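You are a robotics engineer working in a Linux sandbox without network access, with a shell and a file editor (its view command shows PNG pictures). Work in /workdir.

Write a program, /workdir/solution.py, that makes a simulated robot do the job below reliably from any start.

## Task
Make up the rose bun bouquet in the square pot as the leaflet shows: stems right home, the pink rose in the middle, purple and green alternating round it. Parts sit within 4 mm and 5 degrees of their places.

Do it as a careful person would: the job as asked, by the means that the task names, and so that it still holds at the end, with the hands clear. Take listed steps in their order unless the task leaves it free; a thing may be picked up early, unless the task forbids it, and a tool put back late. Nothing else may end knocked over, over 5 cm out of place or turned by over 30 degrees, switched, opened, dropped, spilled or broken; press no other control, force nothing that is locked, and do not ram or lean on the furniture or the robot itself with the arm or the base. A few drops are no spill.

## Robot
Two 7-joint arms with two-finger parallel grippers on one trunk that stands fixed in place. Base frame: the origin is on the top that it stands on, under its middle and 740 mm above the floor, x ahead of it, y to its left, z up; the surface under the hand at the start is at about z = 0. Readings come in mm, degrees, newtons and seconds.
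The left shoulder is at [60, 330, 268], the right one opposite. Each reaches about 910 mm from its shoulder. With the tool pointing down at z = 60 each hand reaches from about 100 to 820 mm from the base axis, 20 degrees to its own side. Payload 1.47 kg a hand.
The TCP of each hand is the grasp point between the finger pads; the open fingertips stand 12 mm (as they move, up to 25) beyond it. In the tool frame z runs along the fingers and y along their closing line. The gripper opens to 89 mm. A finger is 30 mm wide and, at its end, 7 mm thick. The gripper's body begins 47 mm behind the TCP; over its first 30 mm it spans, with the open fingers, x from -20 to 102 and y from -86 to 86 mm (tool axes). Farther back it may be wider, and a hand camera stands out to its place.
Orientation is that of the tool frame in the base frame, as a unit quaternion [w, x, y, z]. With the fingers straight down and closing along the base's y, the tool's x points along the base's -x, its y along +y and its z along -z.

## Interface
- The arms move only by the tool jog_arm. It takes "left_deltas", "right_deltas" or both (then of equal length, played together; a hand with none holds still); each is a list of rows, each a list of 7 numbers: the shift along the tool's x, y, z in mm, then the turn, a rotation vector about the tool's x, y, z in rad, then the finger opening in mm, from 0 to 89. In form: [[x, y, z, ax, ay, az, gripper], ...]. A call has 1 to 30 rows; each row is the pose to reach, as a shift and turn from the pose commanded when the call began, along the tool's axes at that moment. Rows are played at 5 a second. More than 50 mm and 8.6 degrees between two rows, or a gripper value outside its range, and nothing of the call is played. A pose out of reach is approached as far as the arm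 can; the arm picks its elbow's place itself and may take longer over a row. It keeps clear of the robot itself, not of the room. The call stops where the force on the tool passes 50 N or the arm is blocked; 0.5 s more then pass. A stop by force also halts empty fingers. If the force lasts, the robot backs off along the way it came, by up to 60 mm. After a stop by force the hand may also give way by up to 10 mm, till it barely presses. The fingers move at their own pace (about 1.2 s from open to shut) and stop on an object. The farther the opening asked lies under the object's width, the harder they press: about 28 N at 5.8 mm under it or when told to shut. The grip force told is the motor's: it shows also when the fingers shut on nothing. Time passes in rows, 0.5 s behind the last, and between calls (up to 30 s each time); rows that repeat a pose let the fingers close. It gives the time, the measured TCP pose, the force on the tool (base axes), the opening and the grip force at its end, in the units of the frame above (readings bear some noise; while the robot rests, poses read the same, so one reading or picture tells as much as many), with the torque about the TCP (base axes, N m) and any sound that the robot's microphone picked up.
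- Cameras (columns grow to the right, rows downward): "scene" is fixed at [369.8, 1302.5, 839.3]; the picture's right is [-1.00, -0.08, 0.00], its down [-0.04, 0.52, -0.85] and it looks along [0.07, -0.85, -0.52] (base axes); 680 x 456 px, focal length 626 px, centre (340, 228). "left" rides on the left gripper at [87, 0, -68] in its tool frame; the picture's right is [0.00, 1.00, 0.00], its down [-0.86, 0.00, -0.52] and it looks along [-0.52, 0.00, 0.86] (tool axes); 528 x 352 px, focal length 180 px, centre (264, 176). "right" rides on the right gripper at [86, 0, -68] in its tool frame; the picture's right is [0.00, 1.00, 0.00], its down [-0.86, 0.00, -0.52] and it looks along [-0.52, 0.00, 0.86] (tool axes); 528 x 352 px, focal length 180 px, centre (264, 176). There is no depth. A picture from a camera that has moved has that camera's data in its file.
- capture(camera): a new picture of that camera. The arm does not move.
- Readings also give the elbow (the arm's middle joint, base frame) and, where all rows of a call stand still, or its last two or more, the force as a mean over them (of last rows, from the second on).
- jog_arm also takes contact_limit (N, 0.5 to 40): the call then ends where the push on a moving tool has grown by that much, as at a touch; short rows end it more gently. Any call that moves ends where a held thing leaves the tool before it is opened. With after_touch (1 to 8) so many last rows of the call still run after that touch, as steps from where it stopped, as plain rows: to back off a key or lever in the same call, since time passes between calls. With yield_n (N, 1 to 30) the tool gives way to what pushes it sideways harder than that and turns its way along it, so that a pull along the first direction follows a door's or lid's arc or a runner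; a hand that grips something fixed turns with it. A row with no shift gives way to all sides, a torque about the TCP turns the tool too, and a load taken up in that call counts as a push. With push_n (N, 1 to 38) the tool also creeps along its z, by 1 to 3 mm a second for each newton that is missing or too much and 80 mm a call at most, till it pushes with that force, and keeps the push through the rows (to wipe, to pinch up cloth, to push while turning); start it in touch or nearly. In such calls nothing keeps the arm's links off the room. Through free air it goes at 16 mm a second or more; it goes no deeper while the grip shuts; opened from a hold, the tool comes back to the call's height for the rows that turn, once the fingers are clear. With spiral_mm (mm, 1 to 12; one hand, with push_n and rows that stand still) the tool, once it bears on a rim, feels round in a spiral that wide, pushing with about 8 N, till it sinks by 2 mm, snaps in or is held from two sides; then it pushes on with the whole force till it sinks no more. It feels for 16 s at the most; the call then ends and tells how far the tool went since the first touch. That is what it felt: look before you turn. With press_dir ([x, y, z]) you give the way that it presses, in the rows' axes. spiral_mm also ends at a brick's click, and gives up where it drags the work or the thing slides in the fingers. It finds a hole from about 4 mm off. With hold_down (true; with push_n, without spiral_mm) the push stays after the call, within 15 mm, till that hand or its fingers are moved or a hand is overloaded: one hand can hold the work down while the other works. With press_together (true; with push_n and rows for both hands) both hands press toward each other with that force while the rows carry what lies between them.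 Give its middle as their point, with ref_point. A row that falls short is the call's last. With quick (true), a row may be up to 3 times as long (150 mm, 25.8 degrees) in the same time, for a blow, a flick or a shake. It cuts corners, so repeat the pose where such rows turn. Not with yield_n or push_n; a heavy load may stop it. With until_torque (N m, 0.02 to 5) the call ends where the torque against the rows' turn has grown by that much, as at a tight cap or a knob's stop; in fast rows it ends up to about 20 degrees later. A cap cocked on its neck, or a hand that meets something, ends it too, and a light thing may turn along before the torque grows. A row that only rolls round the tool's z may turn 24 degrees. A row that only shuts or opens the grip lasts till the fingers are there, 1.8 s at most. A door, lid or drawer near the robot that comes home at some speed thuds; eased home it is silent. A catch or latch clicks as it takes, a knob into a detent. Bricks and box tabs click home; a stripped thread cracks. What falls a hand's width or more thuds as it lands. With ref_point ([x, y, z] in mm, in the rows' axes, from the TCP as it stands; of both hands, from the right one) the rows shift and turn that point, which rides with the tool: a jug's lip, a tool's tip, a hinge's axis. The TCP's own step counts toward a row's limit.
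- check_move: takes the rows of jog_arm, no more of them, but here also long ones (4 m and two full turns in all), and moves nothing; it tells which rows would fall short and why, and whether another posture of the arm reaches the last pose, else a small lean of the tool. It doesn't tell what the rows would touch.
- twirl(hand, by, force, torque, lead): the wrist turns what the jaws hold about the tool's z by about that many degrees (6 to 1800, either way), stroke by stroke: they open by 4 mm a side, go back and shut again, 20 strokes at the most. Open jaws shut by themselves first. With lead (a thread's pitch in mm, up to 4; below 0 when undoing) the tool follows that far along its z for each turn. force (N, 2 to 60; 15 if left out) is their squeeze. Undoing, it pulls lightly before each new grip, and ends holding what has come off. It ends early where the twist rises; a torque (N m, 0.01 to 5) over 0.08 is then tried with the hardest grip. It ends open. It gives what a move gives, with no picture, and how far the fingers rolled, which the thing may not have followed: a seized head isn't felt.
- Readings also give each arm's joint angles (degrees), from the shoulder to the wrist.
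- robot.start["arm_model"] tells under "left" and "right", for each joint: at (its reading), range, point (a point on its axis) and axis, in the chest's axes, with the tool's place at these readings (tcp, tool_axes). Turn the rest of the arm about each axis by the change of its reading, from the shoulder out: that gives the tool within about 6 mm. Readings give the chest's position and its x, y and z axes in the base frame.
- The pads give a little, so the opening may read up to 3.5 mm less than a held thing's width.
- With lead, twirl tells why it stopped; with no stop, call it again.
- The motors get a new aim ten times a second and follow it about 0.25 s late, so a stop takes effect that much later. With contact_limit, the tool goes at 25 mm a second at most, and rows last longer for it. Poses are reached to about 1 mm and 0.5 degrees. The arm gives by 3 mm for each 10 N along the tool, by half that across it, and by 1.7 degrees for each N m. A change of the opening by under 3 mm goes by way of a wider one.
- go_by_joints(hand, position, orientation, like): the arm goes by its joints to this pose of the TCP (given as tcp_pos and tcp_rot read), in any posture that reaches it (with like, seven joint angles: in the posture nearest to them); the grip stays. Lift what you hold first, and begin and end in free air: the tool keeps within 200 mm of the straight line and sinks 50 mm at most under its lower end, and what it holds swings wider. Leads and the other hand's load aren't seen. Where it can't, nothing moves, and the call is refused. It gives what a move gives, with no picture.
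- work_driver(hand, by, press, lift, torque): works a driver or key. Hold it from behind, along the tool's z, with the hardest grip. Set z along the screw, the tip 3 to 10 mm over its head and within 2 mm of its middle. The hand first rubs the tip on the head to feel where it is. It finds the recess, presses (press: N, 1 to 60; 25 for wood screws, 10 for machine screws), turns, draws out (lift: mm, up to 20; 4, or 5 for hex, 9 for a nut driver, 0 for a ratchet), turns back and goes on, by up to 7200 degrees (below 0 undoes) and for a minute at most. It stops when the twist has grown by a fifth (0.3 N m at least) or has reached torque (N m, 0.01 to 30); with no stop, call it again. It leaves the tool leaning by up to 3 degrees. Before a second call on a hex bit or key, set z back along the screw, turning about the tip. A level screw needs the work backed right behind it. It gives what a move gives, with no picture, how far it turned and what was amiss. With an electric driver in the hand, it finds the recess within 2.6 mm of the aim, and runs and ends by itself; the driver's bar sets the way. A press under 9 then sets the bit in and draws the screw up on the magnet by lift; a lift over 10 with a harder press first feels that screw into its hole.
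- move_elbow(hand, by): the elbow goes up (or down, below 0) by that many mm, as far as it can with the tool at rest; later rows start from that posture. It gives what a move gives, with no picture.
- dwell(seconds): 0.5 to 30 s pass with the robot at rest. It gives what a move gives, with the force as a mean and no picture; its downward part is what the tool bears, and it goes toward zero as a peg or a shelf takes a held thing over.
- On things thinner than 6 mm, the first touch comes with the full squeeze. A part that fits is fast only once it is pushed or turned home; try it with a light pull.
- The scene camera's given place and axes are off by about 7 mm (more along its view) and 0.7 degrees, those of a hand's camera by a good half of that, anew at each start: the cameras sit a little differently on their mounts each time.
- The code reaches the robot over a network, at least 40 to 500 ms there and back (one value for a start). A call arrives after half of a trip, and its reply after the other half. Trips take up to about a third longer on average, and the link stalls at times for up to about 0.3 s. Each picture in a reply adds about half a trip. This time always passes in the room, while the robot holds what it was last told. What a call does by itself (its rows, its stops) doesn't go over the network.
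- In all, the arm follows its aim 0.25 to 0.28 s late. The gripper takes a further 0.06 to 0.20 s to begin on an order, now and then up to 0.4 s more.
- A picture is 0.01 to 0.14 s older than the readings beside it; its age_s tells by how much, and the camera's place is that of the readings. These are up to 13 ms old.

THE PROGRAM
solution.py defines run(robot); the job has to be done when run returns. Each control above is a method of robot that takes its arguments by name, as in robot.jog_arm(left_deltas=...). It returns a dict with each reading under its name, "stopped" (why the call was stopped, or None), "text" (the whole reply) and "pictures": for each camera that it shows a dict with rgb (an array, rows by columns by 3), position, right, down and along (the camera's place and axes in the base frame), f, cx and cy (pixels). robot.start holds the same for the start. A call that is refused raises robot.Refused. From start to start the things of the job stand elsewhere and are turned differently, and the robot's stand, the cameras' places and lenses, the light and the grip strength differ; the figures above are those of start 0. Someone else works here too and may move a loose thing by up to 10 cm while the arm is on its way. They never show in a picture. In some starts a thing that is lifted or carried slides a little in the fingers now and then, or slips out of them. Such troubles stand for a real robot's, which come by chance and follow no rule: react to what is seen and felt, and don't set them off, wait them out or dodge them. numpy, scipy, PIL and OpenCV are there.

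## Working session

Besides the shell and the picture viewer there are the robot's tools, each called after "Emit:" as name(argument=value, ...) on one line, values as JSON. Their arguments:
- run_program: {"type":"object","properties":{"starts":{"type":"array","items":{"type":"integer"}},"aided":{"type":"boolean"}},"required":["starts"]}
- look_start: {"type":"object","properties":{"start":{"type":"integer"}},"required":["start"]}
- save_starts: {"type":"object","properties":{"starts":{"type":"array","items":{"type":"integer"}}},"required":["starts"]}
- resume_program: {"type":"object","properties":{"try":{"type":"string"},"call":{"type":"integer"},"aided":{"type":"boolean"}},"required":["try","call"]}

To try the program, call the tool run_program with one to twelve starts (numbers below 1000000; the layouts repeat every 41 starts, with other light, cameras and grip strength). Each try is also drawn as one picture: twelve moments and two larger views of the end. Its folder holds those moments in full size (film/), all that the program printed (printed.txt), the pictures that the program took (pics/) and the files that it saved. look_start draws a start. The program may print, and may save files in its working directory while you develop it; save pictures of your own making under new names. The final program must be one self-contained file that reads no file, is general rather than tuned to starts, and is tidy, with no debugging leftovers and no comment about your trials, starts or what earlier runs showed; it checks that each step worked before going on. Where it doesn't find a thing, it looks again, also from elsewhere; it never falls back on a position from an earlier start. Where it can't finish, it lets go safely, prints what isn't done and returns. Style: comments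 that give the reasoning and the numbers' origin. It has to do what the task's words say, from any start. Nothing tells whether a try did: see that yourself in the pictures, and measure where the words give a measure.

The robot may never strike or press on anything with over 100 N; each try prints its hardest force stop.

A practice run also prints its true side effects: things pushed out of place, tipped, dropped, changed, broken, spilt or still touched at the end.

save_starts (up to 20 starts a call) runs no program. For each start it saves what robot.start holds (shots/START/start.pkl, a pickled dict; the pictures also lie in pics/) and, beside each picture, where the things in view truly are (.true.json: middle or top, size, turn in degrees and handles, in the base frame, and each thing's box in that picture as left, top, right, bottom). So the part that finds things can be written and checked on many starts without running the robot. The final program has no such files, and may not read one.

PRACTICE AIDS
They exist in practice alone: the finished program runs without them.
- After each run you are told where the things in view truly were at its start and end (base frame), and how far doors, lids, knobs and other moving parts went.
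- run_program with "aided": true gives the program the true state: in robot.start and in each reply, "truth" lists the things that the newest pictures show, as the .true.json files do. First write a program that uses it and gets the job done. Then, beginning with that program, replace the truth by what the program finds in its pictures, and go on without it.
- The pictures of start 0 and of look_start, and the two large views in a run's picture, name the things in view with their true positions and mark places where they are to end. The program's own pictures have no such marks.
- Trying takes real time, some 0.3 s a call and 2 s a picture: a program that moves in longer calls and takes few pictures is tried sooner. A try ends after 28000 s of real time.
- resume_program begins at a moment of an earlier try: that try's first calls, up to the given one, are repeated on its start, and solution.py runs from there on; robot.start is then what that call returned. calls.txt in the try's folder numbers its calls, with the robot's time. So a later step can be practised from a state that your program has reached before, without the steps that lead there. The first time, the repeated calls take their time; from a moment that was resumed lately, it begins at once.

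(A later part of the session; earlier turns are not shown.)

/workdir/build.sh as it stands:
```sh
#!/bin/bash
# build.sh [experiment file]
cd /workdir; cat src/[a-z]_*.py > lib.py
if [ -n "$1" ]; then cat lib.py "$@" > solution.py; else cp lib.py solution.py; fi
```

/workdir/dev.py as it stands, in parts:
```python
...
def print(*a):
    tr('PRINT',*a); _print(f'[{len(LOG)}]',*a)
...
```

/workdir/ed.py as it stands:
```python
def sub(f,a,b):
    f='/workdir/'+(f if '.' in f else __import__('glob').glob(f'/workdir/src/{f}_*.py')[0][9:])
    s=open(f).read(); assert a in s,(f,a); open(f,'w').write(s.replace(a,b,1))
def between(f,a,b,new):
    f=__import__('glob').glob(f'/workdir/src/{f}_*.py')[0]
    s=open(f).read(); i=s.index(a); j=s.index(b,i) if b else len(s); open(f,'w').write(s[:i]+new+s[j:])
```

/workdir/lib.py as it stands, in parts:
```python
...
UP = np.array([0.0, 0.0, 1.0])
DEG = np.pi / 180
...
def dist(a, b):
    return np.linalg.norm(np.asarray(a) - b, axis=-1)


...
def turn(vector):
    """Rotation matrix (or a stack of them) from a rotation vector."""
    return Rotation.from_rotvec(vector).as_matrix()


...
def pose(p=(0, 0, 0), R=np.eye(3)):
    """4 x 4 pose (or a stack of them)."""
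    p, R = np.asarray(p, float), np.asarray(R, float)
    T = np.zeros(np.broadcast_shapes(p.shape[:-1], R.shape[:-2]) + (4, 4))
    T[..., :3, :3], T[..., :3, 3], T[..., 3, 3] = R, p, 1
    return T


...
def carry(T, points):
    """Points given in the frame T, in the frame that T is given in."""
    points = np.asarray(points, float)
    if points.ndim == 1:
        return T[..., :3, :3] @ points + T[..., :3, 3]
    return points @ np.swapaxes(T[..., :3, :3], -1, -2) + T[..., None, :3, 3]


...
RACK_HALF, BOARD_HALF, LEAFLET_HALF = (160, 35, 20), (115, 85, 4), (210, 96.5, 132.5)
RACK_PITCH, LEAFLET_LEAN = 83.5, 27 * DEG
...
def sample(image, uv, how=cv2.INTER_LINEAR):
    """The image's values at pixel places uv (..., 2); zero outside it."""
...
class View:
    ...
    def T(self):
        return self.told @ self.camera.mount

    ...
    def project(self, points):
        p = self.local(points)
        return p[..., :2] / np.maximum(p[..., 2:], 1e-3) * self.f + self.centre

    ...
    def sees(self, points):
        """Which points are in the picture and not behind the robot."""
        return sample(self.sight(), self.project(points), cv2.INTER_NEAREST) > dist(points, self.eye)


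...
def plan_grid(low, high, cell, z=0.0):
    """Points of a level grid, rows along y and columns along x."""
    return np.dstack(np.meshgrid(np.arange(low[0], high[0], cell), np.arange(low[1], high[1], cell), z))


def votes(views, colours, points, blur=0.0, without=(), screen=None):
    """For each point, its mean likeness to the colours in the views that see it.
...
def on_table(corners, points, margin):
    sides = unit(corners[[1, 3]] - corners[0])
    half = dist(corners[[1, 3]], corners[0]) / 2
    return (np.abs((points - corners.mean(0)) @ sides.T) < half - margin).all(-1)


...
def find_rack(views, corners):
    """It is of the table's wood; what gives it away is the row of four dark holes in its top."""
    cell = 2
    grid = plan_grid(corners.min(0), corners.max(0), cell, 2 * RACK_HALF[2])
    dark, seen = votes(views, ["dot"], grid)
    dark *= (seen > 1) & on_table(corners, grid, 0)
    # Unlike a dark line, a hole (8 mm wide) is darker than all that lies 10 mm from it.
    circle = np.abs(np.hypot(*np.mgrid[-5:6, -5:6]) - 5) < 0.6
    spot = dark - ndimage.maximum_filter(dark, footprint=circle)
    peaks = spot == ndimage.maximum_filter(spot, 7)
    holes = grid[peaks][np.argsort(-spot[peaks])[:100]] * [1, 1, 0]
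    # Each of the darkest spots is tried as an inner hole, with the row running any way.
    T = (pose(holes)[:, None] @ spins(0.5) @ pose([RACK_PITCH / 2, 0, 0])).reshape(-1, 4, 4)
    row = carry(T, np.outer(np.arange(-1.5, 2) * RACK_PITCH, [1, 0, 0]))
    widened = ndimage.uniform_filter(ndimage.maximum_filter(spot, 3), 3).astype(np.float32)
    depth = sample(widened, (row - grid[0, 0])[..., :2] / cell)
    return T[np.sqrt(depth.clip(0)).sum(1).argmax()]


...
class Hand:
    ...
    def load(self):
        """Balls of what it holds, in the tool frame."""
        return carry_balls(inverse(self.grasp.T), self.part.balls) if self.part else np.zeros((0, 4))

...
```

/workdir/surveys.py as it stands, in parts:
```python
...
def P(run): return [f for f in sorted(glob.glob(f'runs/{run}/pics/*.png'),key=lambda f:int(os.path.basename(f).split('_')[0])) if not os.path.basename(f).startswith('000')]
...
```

```bash
cd /workdir; for s in 59; do echo == $s; grep -v '  pic' runs/024_start$s/trace.txt | grep -v '    fit'| cut -c1-260 | sed -n '12,75p'; done
```

```text
== 59
[77] inspect 
[82] plan_transfer -> stem [219.6 281.2 106.8] cost 5.2 right 15/53 open 71 direct 3.5s
[89] plan_transfer -> stem [219.5 280.5 107.6] cost 7.9 right 15/53 open 71 direct 0.8s
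[89] pick 
[94]    jog_arm right [221.8, 278.1, 125.7] F [-0.2, -0.1, 0.7] w 70.8 0.0 
[98] fit 
[100] insert 
[102]    jog_arm right [305.4, 265.4, 211.1] F [1.1, -1.0, 0.2] w 54.6 27.9 
[105]    jog_arm right [319.8, 258.1, 171.3] F [-0.8, 0.5, 0.2] w 54.6 27.8 ['stopped in row 16 (right hand): touch']
[106]    jog_arm right [320.8, 260.0, 170.4] F [-3.1, 0.0, 11.8] w 53.9 27.8 
[108] inspect 
[114] plan_transfer -> stem [102.8 157.5 106.5] cost 4.9 left 25/53 open 71 direct 2.5s
[122] plan_transfer -> stem [101.7 157.3 107. ] cost 6.8 left 25/53 open 71 direct 1.0s
[122] pick 
[126]    jog_arm left [100.8, 151.7, 125.7] F [0.0, 0.8, 0.0] w 70.5 0.0 
[130] fit 
[132] insert 
[134]    jog_arm left [417.0, 302.8, 209.0] F [0.0, 0.0, -0.6] w 53.2 27.7 
[137]    jog_arm left [408.2, 287.7, 168.8] F [-0.1, 0.4, 0.2] w 53.2 27.7 ['stopped in row 15 (left hand): touch']
[138]    jog_arm left [409.4, 286.7, 166.7] F [1.7, 3.8, 11.3] w 52.8 27.6 
[140] inspect 
[145] plan_transfer -> stem [177.9 472.9  24.7] cost 12.3 left 0/16 open 33.5 relay [202.5  68.3   2.8] 4.9s
[153] plan_transfer -> stem [176.9 472.9  23.3] cost 14.4 left 0/16 open 33.5 relay [249.6  42.9   2.8] 3.8s
[153] pick 
[154] REFUSED go_by_joints it found no way there; nothing moved {'hand': 'left', 'position': [155.4, 353.3, 118.9], 'orientation': [-0.1, 0.7, 0.7, -0.3], 'like': [-19.3, -28.9, 0.4, 165.0, 2.3, 83.8, 67.7]}
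[155] REFUSED go_by_joints it found no way there; nothing moved {'hand': 'left', 'position': [155.4, 353.3, 118.9], 'orientation': [-0.1, 0.7, 0.7, -0.3], 'like': [-19.3, -28.9, 0.4, 165.0, 2.3, 83.8, 67.7]}
[155] REFUSED go_by_joints it found no way there; nothing moved {'hand': 'left', 'position': [160.2, 365.0, 119.8], 'orientation': [-0.1, 0.6, 0.7, -0.3], 'like': [-22.1, -30.9, 0.9, 165.2, 1.2, 82.7, 76.3]}
[156] REFUSED go_by_joints it found no way there; nothing moved {'hand': 'left', 'position': [160.2, 365.0, 119.8], 'orientation': [-0.1, 0.6, 0.7, -0.3], 'like': [-22.1, -30.9, 0.9, 165.2, 1.2, 82.7, 76.3]}
[156] PRINT Setback: a move of the left arm was refused: it found no way there; nothing moved.
[156] inspect 
[156] plan_transfer -> stem [176.9 472.9  23.3] cost 14.5 left 0/16 open 33.5 relay [449.1 -40.8   2.8] 5.0s
[162] plan_transfer -> stem [176.4 472.6  23.4] cost 17.1 left 0/16 open 33.5 relay [ 302.6 -231.5    2.8] 3.0s
[162] pick 
[166]    jog_arm left [205.7, 460.4, 51.6] F [-1.0, 0.8, -0.8] w 33.9 0.1 
[170] lay_down 
[174]    jog_arm left [348.9, -140.3, 80.2] F [0.6, -1.0, -0.1] w 15.1 27.9 ['stopped in row 24 (left hand): touch']
[176] inspect 
[176] plan_transfer -> stem [ 347.8 -144.9   24.1] cost 5.3 left 35/53 open 71 direct 1.9s
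[181] plan_transfer -> stem [ 341.6 -147.6   24.1] cost 7.6 left 35/53 open 71 direct 0.9s
[181] pick 
[185]    jog_arm left [349.6, -134.4, 34.5] F [-0.1, -0.2, 0.9] w 70.8 0.0 
[189] fit 
[191] insert 
[193]    jog_arm left [452.1, 193.2, 209.5] F [0.6, -0.3, -0.7] w 54.4 27.3 
[196]    jog_arm left [438.9, 199.4, 171.0] F [-0.3, 0.1, -1.6] w 54.4 27.8 ['stopped in row 13 (left hand): touch']
[197]    jog_arm left [437.9, 200.5, 167.6] F [2.6, -1.4, 12.8] w 54.4 28.2 
[199] inspect 
[203] plan_transfer -> NONE 17.4s
[206] REFUSED go_by_joints it found no way there; nothing moved {'hand': 'left', 'position': [121.3, 257.4, 116.7], 'orientation': [0.4, 0.8, -0.4, -0.3], 'like': [-1.5, -16.0, -1.2, 165.2, 17.8, 87.4, -65.4]}
[207] REFUSED go_by_joints it found no way there; nothing moved {'hand': 'left', 'position': [121.3, 257.4, 116.7], 'orientation': [0.4, 0.8, -0.4, -0.3], 'like': [-1.5, -16.0, -1.2, 165.2, 17.8, 87.4, -65.4]}
[208] REFUSED go_by_joints it found no way there; nothing moved {'hand': 'left', 'position': [121.3, 257.4, 116.7], 'orientation': [0.4, 0.8, -0.4, -0.3], 'like': [-1.5, -16.0, -1.2, 165.2, 17.8, 87.4, -65.4]}
[208] REFUSED go_by_joints it found no way there; nothing moved {'hand': 'left', 'position': [128.0, 260.8, 123.1], 'orientation': [0.4, 0.8, -0.4, -0.3], 'like': [-2.6, -17.1, 0.3, 163.9, 17.1, 88.8, -65.5]}
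[213] PRINT Setback: there is no way to get a stem into its place.
[213] inspect 
[213] plan_transfer -> NONE 16.6s
[217] PRINT Setback: there is no way to get a stem into its place.
[217] inspect 
[217] plan_transfer -> NONE 14.0s
[221] PRINT Setback: there is no way to get a stem into its place.
[258] survey -> 14 views, walls 2, missing [] hol*[375. 229. 141.] pot*[375. 229.  50.] ste*[402. 279. 154.] ste*[324. 257. 154.] ste*[425. 201. 154.] ste[-25. 194.  24.] gre[516. 576.  27.] gre[587. 523.  27.] pur[416. 462.  27.] pur[621. 300.  19.] pin[500. 
[258] inspect 
[268] plan_transfer -> stem [-25.1 194.   23.6] cost 12.6 right -78/53 open 71 relay [ 393.7 -100.7    2.8] 3.5s
[280] plan_transfer -> stem [-25.4 193.7  24.2] cost 17.1 right 91/53 open 71 relay [470.9 -27.4   2.8] 4.4s
[280] pick 
```

```bash
cd /workdir; python final.py $(cd runs; ls -d 024_*) 2>&1 | tail -30; cat pics.py; grep -n 'pic\|jog_arm\|PRINT' runs/024_start51/trace.txt | grep '\[33[0-9]\]'; grep  'pic\|jog_arm\|PRINT' runs/024_start52/trace.txt | grep '\[2[01][0-9]\]\|\[2[56][0-9]\]' | cut -c1-150;  grep -v '  pic' runs/024_start52/trace.txt | cut -c1-200 | grep '\[3[0-3][0-9]\]'
```

```text
024_start51 holder [-0.1  1.  84. ] yaw 0.0 tilt 0 | pin r1.4 side0.0 z217.0 t0 | cup r42.0 side0.9 z114.0 t22 | pur r68.4 side1.0 z173.0 t22 | cup r42.8 side0.3 z114.0 t22 | gre r68.4 side1.0 z173.0 t22 | cup r41.4 side0.1 z114.0 t22 | pur r68.0 side-1.2 z173.0 t22 | cup r42.8 side0.3 z114.0 t22 | gre r68.6 side-0.4 z173.0 t22
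024_start52 holder [-0.9 -0.4 84. ] yaw -1.0 tilt 0 | pin r2.0 side0.0 z217.0 t0 | cup r42.7 side0.4 z114.0 t22 | pur r69.3 side0.3 z173.0 t22 | cup r41.8 side0.8 z114.0 t22 | gre r69.3 side0.3 z173.0 t22 | cup r42.7 side0.4 z114.0 t22 | pur r68.4 side0.7 z173.0 t22 | cup r42.4 side-0.5 z114.0 t22 | gre r68.0 side-0.3 z173.0 t22
024_start53 holder [ 0.  0. 84.] yaw 0.0 tilt 0 | pin r2.2 side0.0 z217.0 t0 | cup r42.0 side-0.5 z114.0 t22 | pur r68.0 side0.4 z173.0 t22 | cup r42.0 side-0.5 z114.0 t22 | gre r69.1 side-0.6 z173.0 t22 | cup r43.0 side-0.5 z114.0 t22 | pur r69.1 side-1.6 z173.0 t22 | cup r42.0 side0.5 z114.0 t22 | gre r68.1 side-0.6 z173.0 t22
024_start54 holder [-0.6 -0.8 84. ] yaw 0.0 tilt 0 | pin r1.0 side0.0 z217.0 t0 | cup r42.6 side0.4 z114.0 t22 | pur r69.1 side-0.0 z173.0 t22 | cup r42.6 side0.4 z114.0 t22 | gre r68.1 side-0.2 z173.0 t22 | cup r41.6 side0.2 z114.0 t22 | pur r68.9 side1.0 z173.0 t22 | cup r41.8 side-0.8 z114.0 t22 | gre r69.2 side-1.0 z173.0 t22
024_start55 holder [-0.   1.4 84. ] yaw 0.0 tilt 0 | pin r2.0 side0.0 z217.0 t0 | cup r42.0 side0.5 z114.0 t22 | pur r68.0 side0.4 z173.0 t22 | cup r42.0 side-0.5 z114.0 t22 | gre r69.1 side-0.6 z173.0 t22 | cup r42.0 side0.5 z114.0 t22 | pur r69.0 side0.4 z173.0 t22 | cup r43.0 side-0.5 z114.0 t22 | gre r68.0 side0.4 z173.0 t22
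024_start56 holder [ 0.  0. 84.] yaw 1.0 tilt 0 | pin r1.4 side0.0 z217.0 t0 | cup r41.7 side-0.7 z114.0 t22 | pur r68.6 side0.7 z173.0 t22 | cup r42.4 side0.0 z114.0 t22 | gre r69.3 side0.0 z173.0 t22 | cup r42.4 side0.0 z114.0 t22 | pur r68.6 side0.7 z173.0 t22 | cup r41.7 side-0.7 z114.0 t22 | gre r68.6 side0.7 z173.0 t22
024_start57 holder [-0.6 -0.8 84. ] yaw 0.0 tilt 0 | pin r0.0 side0.0 z217.0 t0 | cup r41.4 side0.5 z114.0 t22 | pur r68.7 side0.8 z173.0 t22 | cup r42.6 side-0.3 z114.0 t22 | gre r67.6 side1.6 z173.0 t22 | cup r42.4 side0.6 z114.0 t22 | pur r68.9 side-0.2 z173.0 t22 | cup r41.6 side-0.5 z114.0 t22 | gre r68.9 side-0.2 z173.0 t22
024_start58 holder [-0.4 -0.9 84. ] yaw 0.0 tilt 0 | pin r2.2 side0.0 z217.0 t0 | cup r42.2 side0.5 z114.0 t22 | pur r68.5 side-0.2 z173.0 t22 | cup r42.2 side0.5 z114.0 t22 | gre r69.1 side1.1 z173.0 t22 | cup r42.2 side0.5 z114.0 t22 | pur r68.7 side2.0 z173.0 t22 | cup r42.2 side0.5 z114.0 t22 | gre r67.8 side1.6 z173.0 t22
024_start59 holder [ 0.3  1.  84. ] yaw 0.0 tilt 0 | pin r1.4 side0.0 z217.0 t0 | cup r42.1 side0.4 z114.0 t22 | pur r68.5 side0.2 z173.0 t22 | cup r42.1 side0.4 z114.0 t22 | gre r67.6 side-0.3 z173.0 t22 | cup r42.1 side0.4 z114.0 t22 | pur r68.9 side1.6 z173.0 t22 | cup r42.1 side0.4 z114.0 t22 | gre r69.0 side-0.6 z173.0 t22
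024_start60 holder [ 0.4 -1.4 84. ] yaw 0.0 tilt 0 | pin r2.0 side0.0 z217.0 t0 | cup r42.4 side-0.0 z114.0 t22 | pur r67.9 side1.6 z173.0 t22 | cup r42.4 side-0.0 z114.0 t22 | gre r68.2 side0.7 z173.0 t22 | cup r42.4 side-0.0 z114.0 t22 | pur r68.7 side-1.3 z173.0 t22 | cup r42.4 side-0.0 z114.0 t22 | gre r68.4 side-0.3 z173.0 t22
import sys,glob,cv2,os,numpy as np
# pics.py run i,j,k cols scale
P=[f for f in sorted(glob.glob(f'runs/{sys.argv[1]}/pics/*.png'),key=lambda f:int(os.path.basename(f).split('_')[0])) if not os.path.basename(f).startswith('000')]
I=[j for a in sys.argv[2].split(',') for j in (range(int(a.split('-')[0]),int(a.split('-')[1])+1) if '-' in a else [int(a)])]
s=float(sys.argv[4]); c=int(sys.argv[3]); ims=[]
for i in I:
    im=cv2.resize(cv2.imread(P[i]),(int(528*s),int(352*s)),interpolation=cv2.INTER_CUBIC); cv2.putText(im,str(i),(3,20),0,.7,(0,255,255),2); ims.append(im)
while len(ims)%c: ims.append(ims[0]*0)
cv2.imwrite('v/a.png',np.vstack([np.hstack(ims[i:i+c]) for i in range(0,len(ims),c)]))
357:[331]   pic 108 left
362:[331] pick 
363:[335]   pic 109 left
365:[336]    jog_arm left [320.1, 42.2, 65.2] F [0.5, -0.7, 0.2] w 64.8 0.0 ['stopped in row 12 (left hand): touch']
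366:[338] PRINT Setback: the left hand fell short (stopped in row 12 (left hand): the force on the tool changed by as much as was asked; the commanded pose now lies on the row's line, as far along as the tool got).
[203]   pic 72 right
[205]   pic 73 right
[205] pick 
[209]   pic 74 right
[210]    jog_arm right [108.9, 152.5, 77.5] F [-1.1, -0.5, 0.8] w 71.2 0.1 ['stopped in row 15 (right hand): touch']
[212] PRINT Setback: the right hand fell short (stopped in row 15 (right hand): the force on the tool changed by as much as was asked; the commanded p
[217]   pic 75 right
[219]   pic 76 right
[252]   pic 90 left
[255]   pic 91 left
[257]   pic 92 left
[257] pick 
[260]   pic 93 left
[261]    jog_arm left [114.8, 147.0, 80.8] F [-0.5, 0.2, 2.1] w 70.6 0.0 ['stopped in row 15 (left hand): touch']
[263] PRINT Setback: the left hand fell short (stopped in row 15 (left hand): the force on the tool changed by as much as was asked; the commanded pos
[268]   pic 94 right
[302] survey -> 14 views, walls 2, missing [] hol*[399.  11. 141.] pot*[399.  11.  50.] ste*[453.  31. 154.] ste[102. 170.  59.] ste[218. 270.  24.] ste[464. 248.  24.] gre[ 770. -125.   18.] gre[746.
[302] inspect 
[310]     fit holder 2 S 0.94/474 moved [-0.1 -0.   0.1] 0.0 err [ 0.1  0.3 -0.2] tilt 0.0/0
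[310]     fit holder 2 A 0.94/475 moved [-0.  -0.   0.1] 0.1 err [ 0.1  0.3 -0.2] tilt 0.1/0
[310]     fit stem 2 A 0.98/154 moved [ 0.4 -0.6 -0.9] 0.6 err [ 0.3 -0.8 -0.7] tilt 22.2/22
[310] plan_transfer -> stem [463.8 248.4  24. ] cost 8.9 right 58/53 open 62 direct 3.2s
[317]     fit stem 2 A 1.00/315 moved [-0.3 -0.   0.3] 4.9 err [-0.2 -0.3  0.2] tilt 77.6/78
[317]     fit stem 2 A 1.00/315 moved [-0.3 -0.   0.3] 4.9 err [-0.2 -0.3  0.2] tilt 77.6/78
[317] plan_transfer -> stem [463.6 248.3  24.4] cost 11.2 right 58/53 open 62 direct 0.9s
[317] pick 
[320]     fit stem 1 S 0.99/164 moved [-0.2 -0.1  0. ] 0.1 err [-0.4 -0.4  0.2] tilt 77.6/78
[321]    jog_arm right [450.5, 247.2, 36.4] F [-0.7, 0.3, 0.0] w 61.9 0.1 
[322]     fit stem 1 S 0.99/240 moved [-0.1 -0.1  0.1] 0.1 err [-0.3 -0.3  0.3] tilt 77.6/78
[325]     fit stem 1 H 0.96/257 moved [ 0.8 -0.2  0.9] 0.8 err [-0.1 -0.1  0.2] tilt 77.0/78
[325] fit 
[327]     fit stem 1 H 0.96/258 moved [ 0.2 -0.  -0.1] 0.2 err [-0.4  0.2 -0.4] tilt 22.5/22
[327]     fit holder 1 S 0.00/0 moved [0. 0. 0.] 0.0 err [ 0.1  0.3 -0.3] tilt 0.0/0
[327]     fit pot 1 S 0.00/0 moved [0. 0. 0.] 0.0 err [ 0.1  0.3 -0.5] tilt 0.0/0
[327]     fit stem 1 S 0.00/0 moved [0. 0. 0.] 0.0 err [-0.2 -0.5  0.3] tilt 22.5/22
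[333]     fit holder 2 S 0.93/574 moved [-0.4  0.2  0. ] 0.0 err [-0.3  0.4 -0.3] tilt 0.0/0
[333]     fit holder 2 S 0.93/574 moved [-0.4  0.2  0. ] 0.0 err [-0.3  0.4 -0.3] tilt 0.0/0
[333] insert 
[336]    jog_arm right [317.7, -12.9, 205.4] F [-0.5, -0.3, 0.3] w 51.9 27.4 
[337]     fit stem 1 H 0.88/240 moved [-2.2 -0.   0.8] 4.0 err [-0.3 -0.4 -0. ] tilt 22.5/22
[337]     fit holder 1 S 0.71/368 moved [-1.   0.2 -0.2] 0.3 err [-1.2  0.7 -0.5] tilt 0.1/0
[339]    jog_arm right [334.0, -7.4, 165.1] F [-1.4, -1.0, 1.2] w 51.9 28.0 ['stopped in row 15 (right hand): touch']
```

```bash
cd /workdir; python pics.py 024_start52 72-74,91-93 3 1.0; cp v/a.png v/b.png; python pics.py 024_start51 107-110 2 1.2; python - <<'E'
import pickle,numpy as np
for run,calls,nm in (('024_start51',range(333,345),'purple'),('024_start52',list(range(207,216))+list(range(258,268)),'cupped')):
    s,L=pickle.load(open(f'/workdir/runs/{run}/log.pkl','rb')); L=[x for x in L if not isinstance(x[1],str)]
    for c in calls:
        k,r=L[c-1]
        print(c,k,[(t['name'][:4],t['centre'],t.get('tilt')) for t in r.get('truth',[]) if nm in t['name'] or 'rack' in t['name']], r['text'][:0])
E
```

```text
333 go_by_joints [('purp', [320.0, 45.0, 29.0], 0), ('purp', [432.0, 228.0, 173.0], 22)] 
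334 go_by_joints [('purp', [320.0, 45.0, 29.0], 0), ('purp', [432.0, 228.0, 173.0], 22), ('stem', [662.0, 288.0, 20.0], 0)] 
335 capture [('purp', [320.0, 45.0, 29.0], 0), ('purp', [432.0, 228.0, 173.0], 22), ('stem', [662.0, 288.0, 20.0], 0)] 
336 jog_arm [('purp', [316.0, 17.0, 29.0], 0), ('purp', [432.0, 228.0, 173.0], 22), ('stem', [662.0, 288.0, 20.0], 0)] 
337 jog_arm [('purp', [316.0, 17.0, 29.0], 0), ('purp', [432.0, 228.0, 173.0], 22), ('stem', [662.0, 288.0, 20.0], 0)] 
338 jog_arm [('purp', [316.0, 17.0, 29.0], 0), ('purp', [432.0, 228.0, 173.0], 22), ('stem', [662.0, 288.0, 20.0], 0)] 
339 jog_arm [('purp', [316.0, 17.0, 29.0], 0), ('purp', [432.0, 228.0, 173.0], 22)] 
340 jog_arm [('purp', [316.0, 17.0, 29.0], 0), ('purp', [432.0, 228.0, 173.0], 22)] 
341 jog_arm [('purp', [316.0, 17.0, 29.0], 0), ('purp', [432.0, 228.0, 173.0], 22)] 
342 go_by_joints [('purp', [316.0, 17.0, 29.0], 0), ('purp', [432.0, 228.0, 173.0], 22)] 
343 capture [('purp', [316.0, 17.0, 29.0], 0), ('purp', [432.0, 228.0, 173.0], 22)] 
344 go_by_joints [('purp', [316.0, 17.0, 29.0], 0), ('purp', [432.0, 228.0, 173.0], 22)] 
207 go_by_joints [('cupp', [105.0, 201.0, 35.0], 55), ('cupp', [257.0, 281.0, 15.0], 78), ('cupp', [438.0, 26.0, 114.0], 22), ('cupp', [505.0, 244.0, 15.0], 78), ('stem', [230.0, 147.0, 20.0], 0)] 
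208 go_by_joints [('cupp', [105.0, 201.0, 35.0], 55), ('cupp', [257.0, 281.0, 15.0], 78), ('cupp', [438.0, 26.0, 114.0], 22), ('cupp', [505.0, 244.0, 15.0], 78), ('stem', [230.0, 147.0, 20.0], 0)] 
209 capture [('cupp', [105.0, 201.0, 35.0], 55), ('cupp', [257.0, 281.0, 15.0], 78), ('cupp', [438.0, 26.0, 114.0], 22), ('cupp', [505.0, 244.0, 15.0], 78), ('stem', [230.0, 147.0, 20.0], 0)] 
210 jog_arm [('cupp', [105.0, 201.0, 35.0], 55), ('cupp', [257.0, 281.0, 15.0], 78), ('cupp', [438.0, 26.0, 114.0], 22), ('cupp', [505.0, 244.0, 15.0], 78), ('stem', [230.0, 147.0, 20.0], 0)] 
211 jog_arm [('cupp', [105.0, 201.0, 35.0], 55), ('cupp', [257.0, 281.0, 15.0], 78), ('cupp', [438.0, 26.0, 114.0], 22), ('cupp', [505.0, 244.0, 15.0], 78), ('stem', [230.0, 147.0, 20.0], 0)] 
212 jog_arm [('cupp', [105.0, 201.0, 35.0], 55), ('cupp', [257.0, 281.0, 15.0], 78), ('cupp', [438.0, 26.0, 114.0], 22), ('cupp', [505.0, 244.0, 15.0], 78), ('stem', [230.0, 147.0, 20.0], 0)] 
213 jog_arm [('cupp', [105.0, 201.0, 35.0], 55), ('cupp', [257.0, 281.0, 15.0], 78), ('cupp', [438.0, 26.0, 114.0], 22), ('cupp', [505.0, 244.0, 15.0], 78), ('stem', [230.0, 147.0, 20.0], 0)] 
214 jog_arm [('cupp', [105.0, 201.0, 35.0], 55), ('cupp', [257.0, 281.0, 15.0], 78), ('cupp', [438.0, 26.0, 114.0], 22), ('cupp', [505.0, 244.0, 15.0], 78), ('stem', [230.0, 147.0, 20.0], 0)] 
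215 jog_arm [('cupp', [105.0, 201.0, 35.0], 55), ('cupp', [257.0, 281.0, 15.0], 78), ('cupp', [438.0, 26.0, 114.0], 22), ('cupp', [505.0, 244.0, 15.0], 78), ('stem', [230.0, 147.0, 20.0], 0)] 
258 jog_arm [('cupp', [105.0, 201.0, 35.0], 55), ('cupp', [257.0, 281.0, 15.0], 78), ('cupp', [438.0, 26.0, 114.0], 22), ('cupp', [505.0, 244.0, 15.0], 78), ('stem', [230.0, 147.0, 20.0], 0)] 
259 go_by_joints [('cupp', [105.0, 201.0, 35.0], 55), ('cupp', [257.0, 281.0, 15.0], 78), ('cupp', [438.0, 26.0, 114.0], 22), ('cupp', [505.0, 244.0, 15.0], 78), ('stem', [230.0, 147.0, 20.0], 0)] 
260 capture [('cupp', [105.0, 201.0, 35.0], 55), ('cupp', [257.0, 281.0, 15.0], 78), ('cupp', [438.0, 26.0, 114.0], 22), ('cupp', [505.0, 244.0, 15.0], 78), ('stem', [230.0, 147.0, 20.0], 0)] 
261 jog_arm [('cupp', [104.0, 204.0, 35.0], 55), ('cupp', [257.0, 281.0, 15.0], 78), ('cupp', [438.0, 26.0, 114.0], 22), ('cupp', [505.0, 244.0, 15.0], 78), ('stem', [227.0, 150.0, 20.0], 0)] 
262 jog_arm [('cupp', [104.0, 204.0, 35.0], 55), ('cupp', [257.0, 281.0, 15.0], 78), ('cupp', [438.0, 26.0, 114.0], 22), ('cupp', [505.0, 244.0, 15.0], 78), ('stem', [227.0, 150.0, 20.0], 0)] 
263 jog_arm [('cupp', [104.0, 204.0, 35.0], 55), ('cupp', [257.0, 281.0, 15.0], 78), ('cupp', [438.0, 26.0, 114.0], 22), ('cupp', [505.0, 244.0, 15.0], 78), ('stem', [227.0, 150.0, 20.0], 0)] 
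264 jog_arm [('cupp', [104.0, 204.0, 35.0], 55), ('cupp', [257.0, 281.0, 15.0], 78), ('cupp', [438.0, 26.0, 114.0], 22), ('cupp', [505.0, 244.0, 15.0], 78), ('stem', [227.0, 150.0, 20.0], 0)] 
265 jog_arm [('cupp', [104.0, 204.0, 35.0], 55), ('cupp', [257.0, 281.0, 15.0], 78), ('cupp', [438.0, 26.0, 114.0], 22), ('cupp', [505.0, 244.0, 15.0], 78), ('stem', [227.0, 150.0, 20.0], 0)] 
266 jog_arm [('cupp', [104.0, 204.0, 35.0], 55), ('cupp', [257.0, 281.0, 15.0], 78), ('cupp', [438.0, 26.0, 114.0], 22), ('cupp', [505.0, 244.0, 15.0], 78), ('stem', [227.0, 150.0, 20.0], 0)] 
267 go_by_joints [('cupp', [104.0, 204.0, 35.0], 55), ('cupp', [257.0, 281.0, 15.0], 78), ('cupp', [438.0, 26.0, 114.0], 22), ('cupp', [505.0, 244.0, 15.0], 78), ('stem', [227.0, 150.0, 20.0], 0)] 
```

View /workdir/v/b.png

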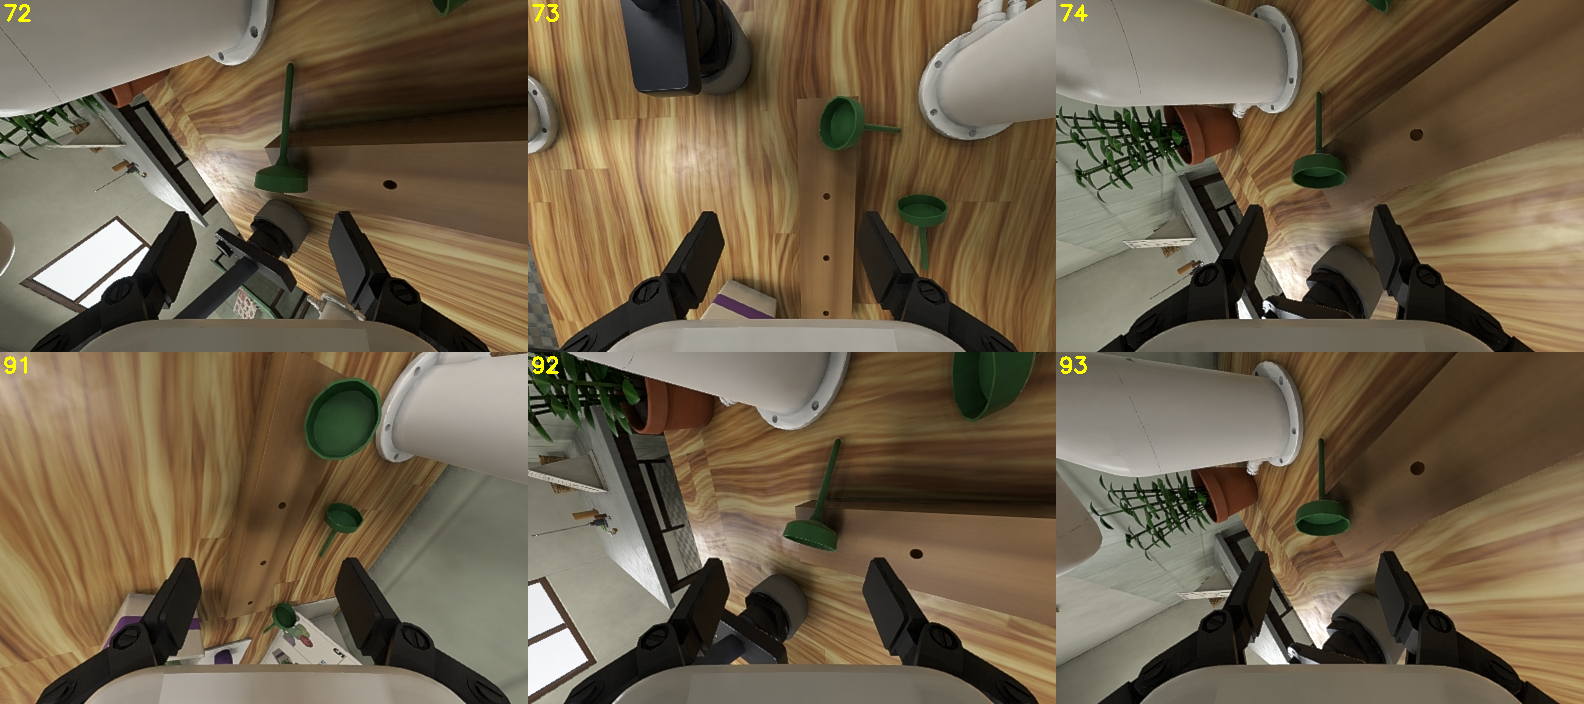

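View /workdir/v/a.png

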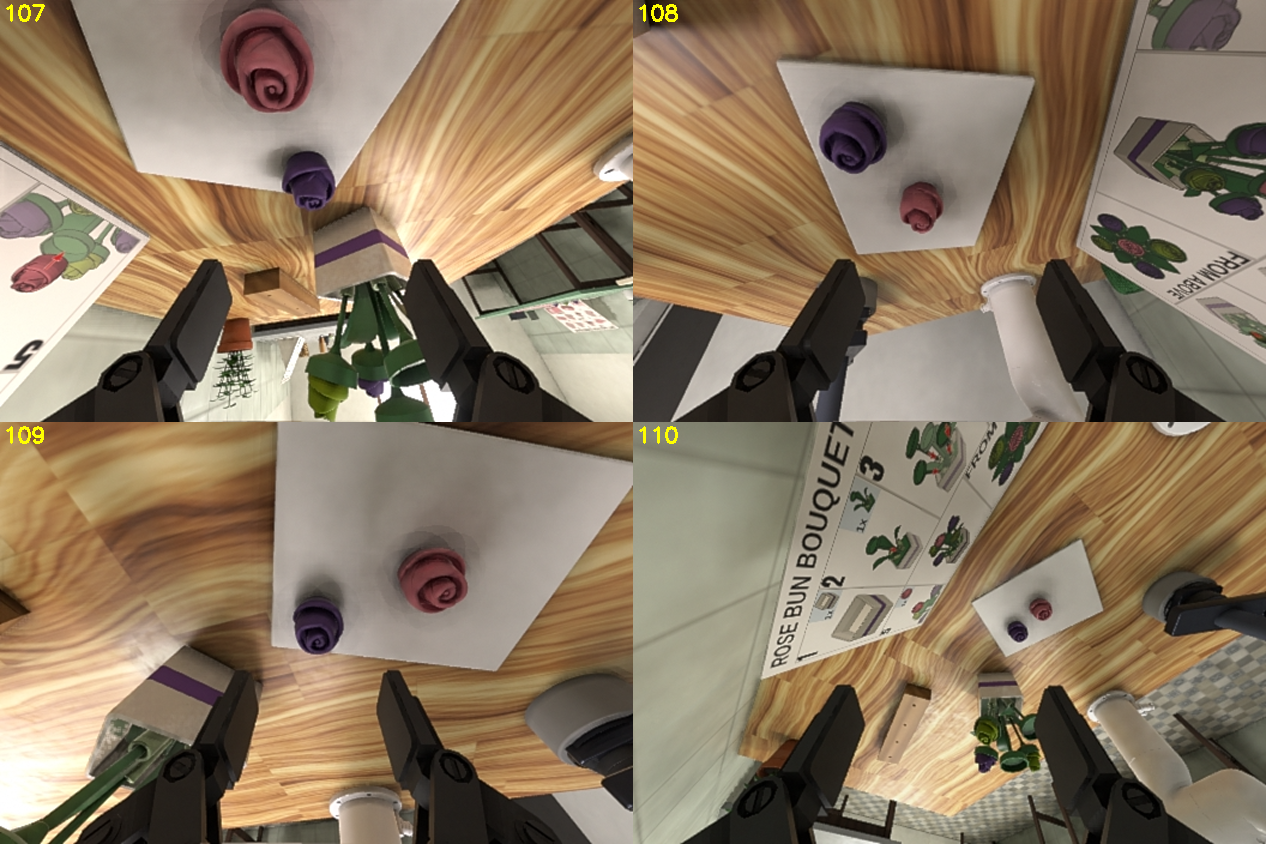

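```bash
cd /workdir; cat surveys.py svtest.py t26.py; ls v/sur* | head -80
```

```text
# surveys.py: cache every survey of the given runs as v/sv/<run>_<call>.pkl ; load(f) gives views, corners, truth
import sys,pickle,glob,os,re,time
exec(open('/workdir/lib.py').read()); np.set_printoptions(suppress=True,precision=1,linewidth=220)
def P(run): return [f for f in sorted(glob.glob(f'runs/{run}/pics/*.png'),key=lambda f:int(os.path.basename(f).split('_')[0])) if not os.path.basename(f).startswith('000')]
def walk(run):
    """yields (call, view) for each capture, with calibrated cameras; the room is kept up to date"""
    s,L=pickle.load(open(f'runs/{run}/log.pkl','rb')); L=[(k,r) for k,r in L if not isinstance(r,str)]; files=P(run)
    class R:
        start=s
        def capture(self,camera): return self.r
    rb=R(); room=Room(rb); i=0; out=[]
    for n,(k,r) in enumerate(L):
        if k!='capture':
            for h in room.hands:
                if h.name+'_tcp_pos' in r: h.read(r)
            continue
        c=list(r['pictures'])[0]; i+=1
        if c=='scene': continue
        rb.r=dict(r,pictures={c:dict(r['pictures'][c],rgb=cv2.imread(files[i-1])[...,::-1].copy())})
        v=room.hands[HANDS.index(c)].look(); v.truth=r.get('truth') or []; v.call=n+1; v.hand=c; v.n=i-1; out.append(v)
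    return room,out
def load(f):
    d=pickle.load(open(f,'rb')); cams={}
    for h,(m,c,o) in d['cams'].items(): cam=cams[h]=Camera.__new__(Camera); cam.mount,cam.cast,cam.offset=m,c,o
    return [View(p,cams[h],hand_outline(w) if np.isscalar(w) else w,b) for p,h,w,b in d['views']],d['corners'],d['truth']
if __name__=='__main__':
  os.makedirs('v/sv',exist_ok=True)
  for run in sys.argv[1:]:
    room,V=walk(run)
    try: S=[(int(a),int(b)) for a,b in re.findall(r'\[(\d+)\] survey -> (\d+) views',open(f'runs/{run}/trace.txt').read())]
    except FileNotFoundError: S=[(V[min(len(V),18)-1].call,min(len(V),18))]
    for j,(call,n) in enumerate(S):
        W=[v for v in V if v.call<=call][-n:]
        if j==0: calibrate(W); corners,_=find_table(W,room.feet)
        truth={(t['name'],tuple(t['centre'])):t for v in W for t in v.truth}
        pickle.dump(dict(cams={h.name:(h.camera.mount,h.camera.cast,h.camera.offset) for h in room.hands},views=[(v.picture,v.hand,v.gripper,v.body) for v in W],corners=corners,truth=list(truth.values())),open(f'v/sv/{run}_{call}.pkl','wb'))
    print(run,S,flush=True)
from surveys import *
KEY={'pot':'gift','holder':'holder','stem':'cupped'}
_bf=Stock.best_fit
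def bf(self,guesses,views,slack,reaches):
    r=_bf(self,guesses,views,slack,reaches)
    if r:
        f=self.fit(r,near(views,r),slack,reaches=(2,)); r.q=f'{f.share:.2f}/{f.seen}'
    return r
Stock.best_fit=bf
for f in sorted(glob.glob('v/sv/*.pkl')) if len(sys.argv)<2 else sys.argv[1:]:
    V,corners,truth=load(f); t0=time.time(); S=Stock(V,corners,np.array([[60,330,0],[60,-330,0.]])); o=[]
    for p in S.parts:
        ts=[t for t in truth if KEY.get(p.name,p.name.split()[0]+' steamed') in t['name']]
        c=carry(p.T,UP*{'pot':43.5,'holder':81.7,'stem':57.5}.get(p.name,20.8)); e=min([dist(t['centre'],c) for t in ts],default=-1)
        o.append(f"{p.name[:3]}{'*' if p.seat is not None else ''} {e:.0f}"+(f"({p.q})" if hasattr(p,'q') else ''))
    print(f[5:-4],len(V),f'{time.time()-t0:.0f}s',S.missing(),*o,flush=True)
    fx=[]
    for nm,T in (('bun board',S.board),('stem rack',S.rack.T)):
        ts=[t for t in truth if nm in t['name']]
        if ts: fx.append(f"{nm} {dist(ts[0]['centre'][:2],T[:2,3]):.0f}/{(ts[0]['yaw']-np.degrees(np.arctan2(T[1,0],T[0,0]))+90)%180-90:.0f}")
    print('      ',*fx,flush=True)
# shares of true and false candidates
from surveys import *
KEY={'pot':'gift','holder':'holder','stem':'cupped'}
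out=[]
_fit=Stock.fit
def fit_(self,part,views,slack,*a,**k):
    r=_fit(self,part,views,slack,*a,**k)
    ts=[t for t in truth if KEY.get(part.name,part.name.split()[0]+' steamed') in t['name']]
    c=carry(r.T,UP*{'pot':43.5,'holder':81.7,'stem':57.5}.get(part.name,20.8)); e=min([dist(t['centre'],c) for t in ts],default=-1)
    out.append((f,part.name,part.centre,[(r.share,r.seen,e)]*4)); return r
Stock.fit=fit_
F=sorted(glob.glob('v/sv/*.pkl'))[int(sys.argv[1])::2]
for f in F:
    V,corners,truth=load(f); S=Stock(V,corners,np.array([[60,330,0],[60,-330,0.]])); bad=[]
    for p in S.parts:
        ts=[t for t in truth if KEY.get(p.name,p.name.split()[0]+' steamed') in t['name']]
        c=carry(p.T,UP*{'pot':43.5,'holder':81.7,'stem':57.5}.get(p.name,20.8)); e=min([dist(t['centre'],c) for t in ts],default=-1)
        if e>6: bad.append(f'{p.name} e{e:.0f} {p.share:.2f}')
    if S.missing() or bad: print(f,S.missing(),bad,flush=True)
pickle.dump(out,open(f'v/t26_{sys.argv[1]}.pkl','wb'))
v/survey_013_596.pkl
```

```bash
cd /workdir; ls v/sv | wc -l; df -h . | tail -1; (python surveys.py 024_start51 024_start52 024_start53 024_start54 024_start55 023_start41 023_start42 023_start43 023_start45 023_start46 & python surveys.py 024_start56 024_start57 024_start58 024_start59 024_start60 023_start47 023_start48 023_start49 023_start68 023_start27; wait) 2>&1 | tail -20
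cat > t34.py <<'E'
from surveys import *
for f in sorted(glob.glob('v/sv/*.pkl')) if len(sys.argv)<2 else sys.argv[1:]:
    V,corners,truth=load(f); T=find_rack(V,corners)
    ts=[t for t in truth if 'stem rack' in t['name']]
    if ts:
        e=dist(ts[0]['centre'][:2],T[:2,3]); a=(ts[0]['yaw']-np.degrees(np.arctan2(T[1,0],T[0,0]))+90)%180-90
        if e>4 or abs(a)>1.5: print(f,round(e),round(a),flush=True)
    else: print(f,'no truth')
E
time python t34.py
```

```text
72
/dev/vda        252G  7.6G   74G  10% /
024_start51 [(43, 18), (380, 14)]
024_start56 [(64, 26)]
024_start57 [(42, 18)]
024_start58 [(47, 18)]
024_start52 [(78, 34), (192, 14), (245, 14), (302, 14)]
024_start59 [(46, 18), (258, 14)]
024_start53 [(54, 18)]
024_start54 [(48, 18)]
024_start55 [(47, 18)]
024_start60 [(80, 26), (373, 14)]
023_start41 [(42, 18)]
023_start47 [(44, 18)]
023_start42 [(53, 18), (102, 14)]
023_start48 [(48, 18), (89, 14), (251, 14)]
023_start43 [(50, 18), (307, 14)]
023_start49 [(55, 18)]
023_start68 [(41, 18)]
023_start45 [(46, 18)]
023_start27 [(48, 18)]
023_start46 [(47, 18)]
v/sv/014_start10_48.pkl no truth
v/sv/019_start25_273.pkl no truth
v/sv/019_start25_45.pkl no truth
v/sv/021_start25_44.pkl no truth
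v/sv/022_start27_512.pkl no truth
v/sv/022_start27_91.pkl no truth
v/sv/024_start51_380.pkl no truth
v/sv/024_start52_192.pkl 84 0
v/sv/024_start52_245.pkl 84 0
real	1m30.493s
user	1m29.697s
sys	0m0.597s
```

```bash
cd /workdir; cat > t35.py <<'E'
from surveys import *
np.set_printoptions(precision=2)
def unrest(views,P):
    vals=[]
    for v in sorted(views,key=lambda v:dist(v.eye,P.mean(0))):
        if v.sees(P).all():
            g=sample(np.log(v.rgb[...,1]+np.float32(8)),v.project(P)); vals.append(g-np.median(g))
    vals=np.array(vals[:6])
    return np.median(np.abs(vals-np.median(vals,0)).mean(0)) if len(vals)>1 else np.nan
for f in sorted(glob.glob('v/sv/*.pkl')) if len(sys.argv)<2 else sys.argv[1:]:
    views,corners,truth=load(f)
    ts=[t for t in truth if 'stem rack' in t['name']]
    if not ts: continue
    T=pose([*ts[0]['centre'][:2],0],turn(ts[0]['yaw']*DEG*UP))
    cell=2
    grid = plan_grid(T[:3,3]-260, T[:3,3]+260, cell, 2 * RACK_HALF[2])
    dark, green, seen = votes(views, ["dot","stem"], grid)
    dark *= (seen > 1) & on_table(corners, grid, 0)
    circle = np.abs(np.hypot(*np.mgrid[-5:6, -5:6]) - 5) < 0.6
    spot = dark - ndimage.maximum_filter(dark, footprint=circle)
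    row = carry(T, np.outer(np.arange(-2.5, 3) * RACK_PITCH, [1, 0, 0]))
    widened = ndimage.uniform_filter(ndimage.maximum_filter(spot, 3), 3).astype(np.float32)
    uv=(row - grid[0, 0])[..., :2] / cell
    d=np.sqrt(sample(widened,uv).clip(0)); g=sample(green.astype(np.float32),uv)
    patch=plan_grid((-30,-28),(31,29),3).reshape(-1,3)
    u=np.array([[unrest(views,carry(T,patch+[k*RACK_PITCH,0,z])) for z in (0,40)] for k in (-2.5,-1.5,1.5,2.5)])
    m=min(d[1]-d[5],d[4]-d[0])
    if m<0.35: print(f[5:-4].ljust(18),f'{m:.2f}',d,'g',g,'u',np.log(u[:,0]/u[:,1]),flush=True)
E
time python t35.py
```

```text
018_start15_46     0.29 [0.   0.29 0.92 0.95 0.94 0.  ] g [0.03 0.65 0.   0.   0.   0.  ] u [ 0.39  0.02  2.55 -1.76]
024_start52_192    0.00 [0.07 0.   0.94 0.9  0.84 0.  ] g [0.   0.85 0.   0.13 0.14 0.16] u [-1.86  0.31  2.36 -1.85]
024_start52_245    0.00 [0.   0.   0.99 0.99 0.91 0.  ] g [0.   0.94 0.   0.   0.09 0.22] u [-0.81  0.29  1.89 -0.86]
024_start52_302    0.00 [0.   0.   0.86 0.88 0.54 0.  ] g [0.   0.83 0.   0.   0.48 0.4 ] u [-0.97  0.18  0.11 -0.71]
024_start52_78     0.00 [0.   0.   0.98 0.97 0.93 0.  ] g [0.   0.98 0.   0.02 0.04 0.01] u [-1.89  1.    1.66 -1.42]
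024_start56_64     0.12 [0.   0.15 0.78 0.82 0.84 0.03] g [0.01 0.61 0.   0.   0.   0.  ] u [ 0.13  0.8   2.19 -1.68]
real	0m59.237s
user	0m58.497s
sys	0m0.776s
```

```bash
cd /workdir; cat > e_.py <<'E'
from ed import *
sub('f','''    dark, seen = votes(views, ["dot"], grid)
''','''    dark, green, seen = votes(views, ["dot", "stem"], grid)
''')
sub('f','''    widened = ndimage.uniform_filter(ndimage.maximum_filter(spot, 3), 3).astype(np.float32)
    depth = sample(widened, (row - grid[0, 0])[..., :2] / cell)
    return T[np.sqrt(depth.clip(0)).sum(1).argmax()]
''','''    widened = ndimage.uniform_filter(ndimage.maximum_filter(spot, 3), 3).clip(0)
    # A stem may cover a hole; three holes alone would leave open at which end the fourth is.
    evidence = np.maximum(np.sqrt(widened), 0.3 * green).astype(np.float32)
    return T[sample(evidence, (row - grid[0, 0])[..., :2] / cell).sum(1).argmax()]
''')
E
python e_.py; ./build.sh dev.py; time python t34.py
```

```text
v/sv/014_start10_48.pkl no truth
v/sv/019_start25_273.pkl no truth
v/sv/019_start25_45.pkl no truth
v/sv/021_start25_44.pkl no truth
v/sv/022_start27_512.pkl no truth
v/sv/022_start27_91.pkl no truth
v/sv/024_start51_380.pkl no truth
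real	1m58.955s
user	1m58.667s
sys	0m0.490s
```

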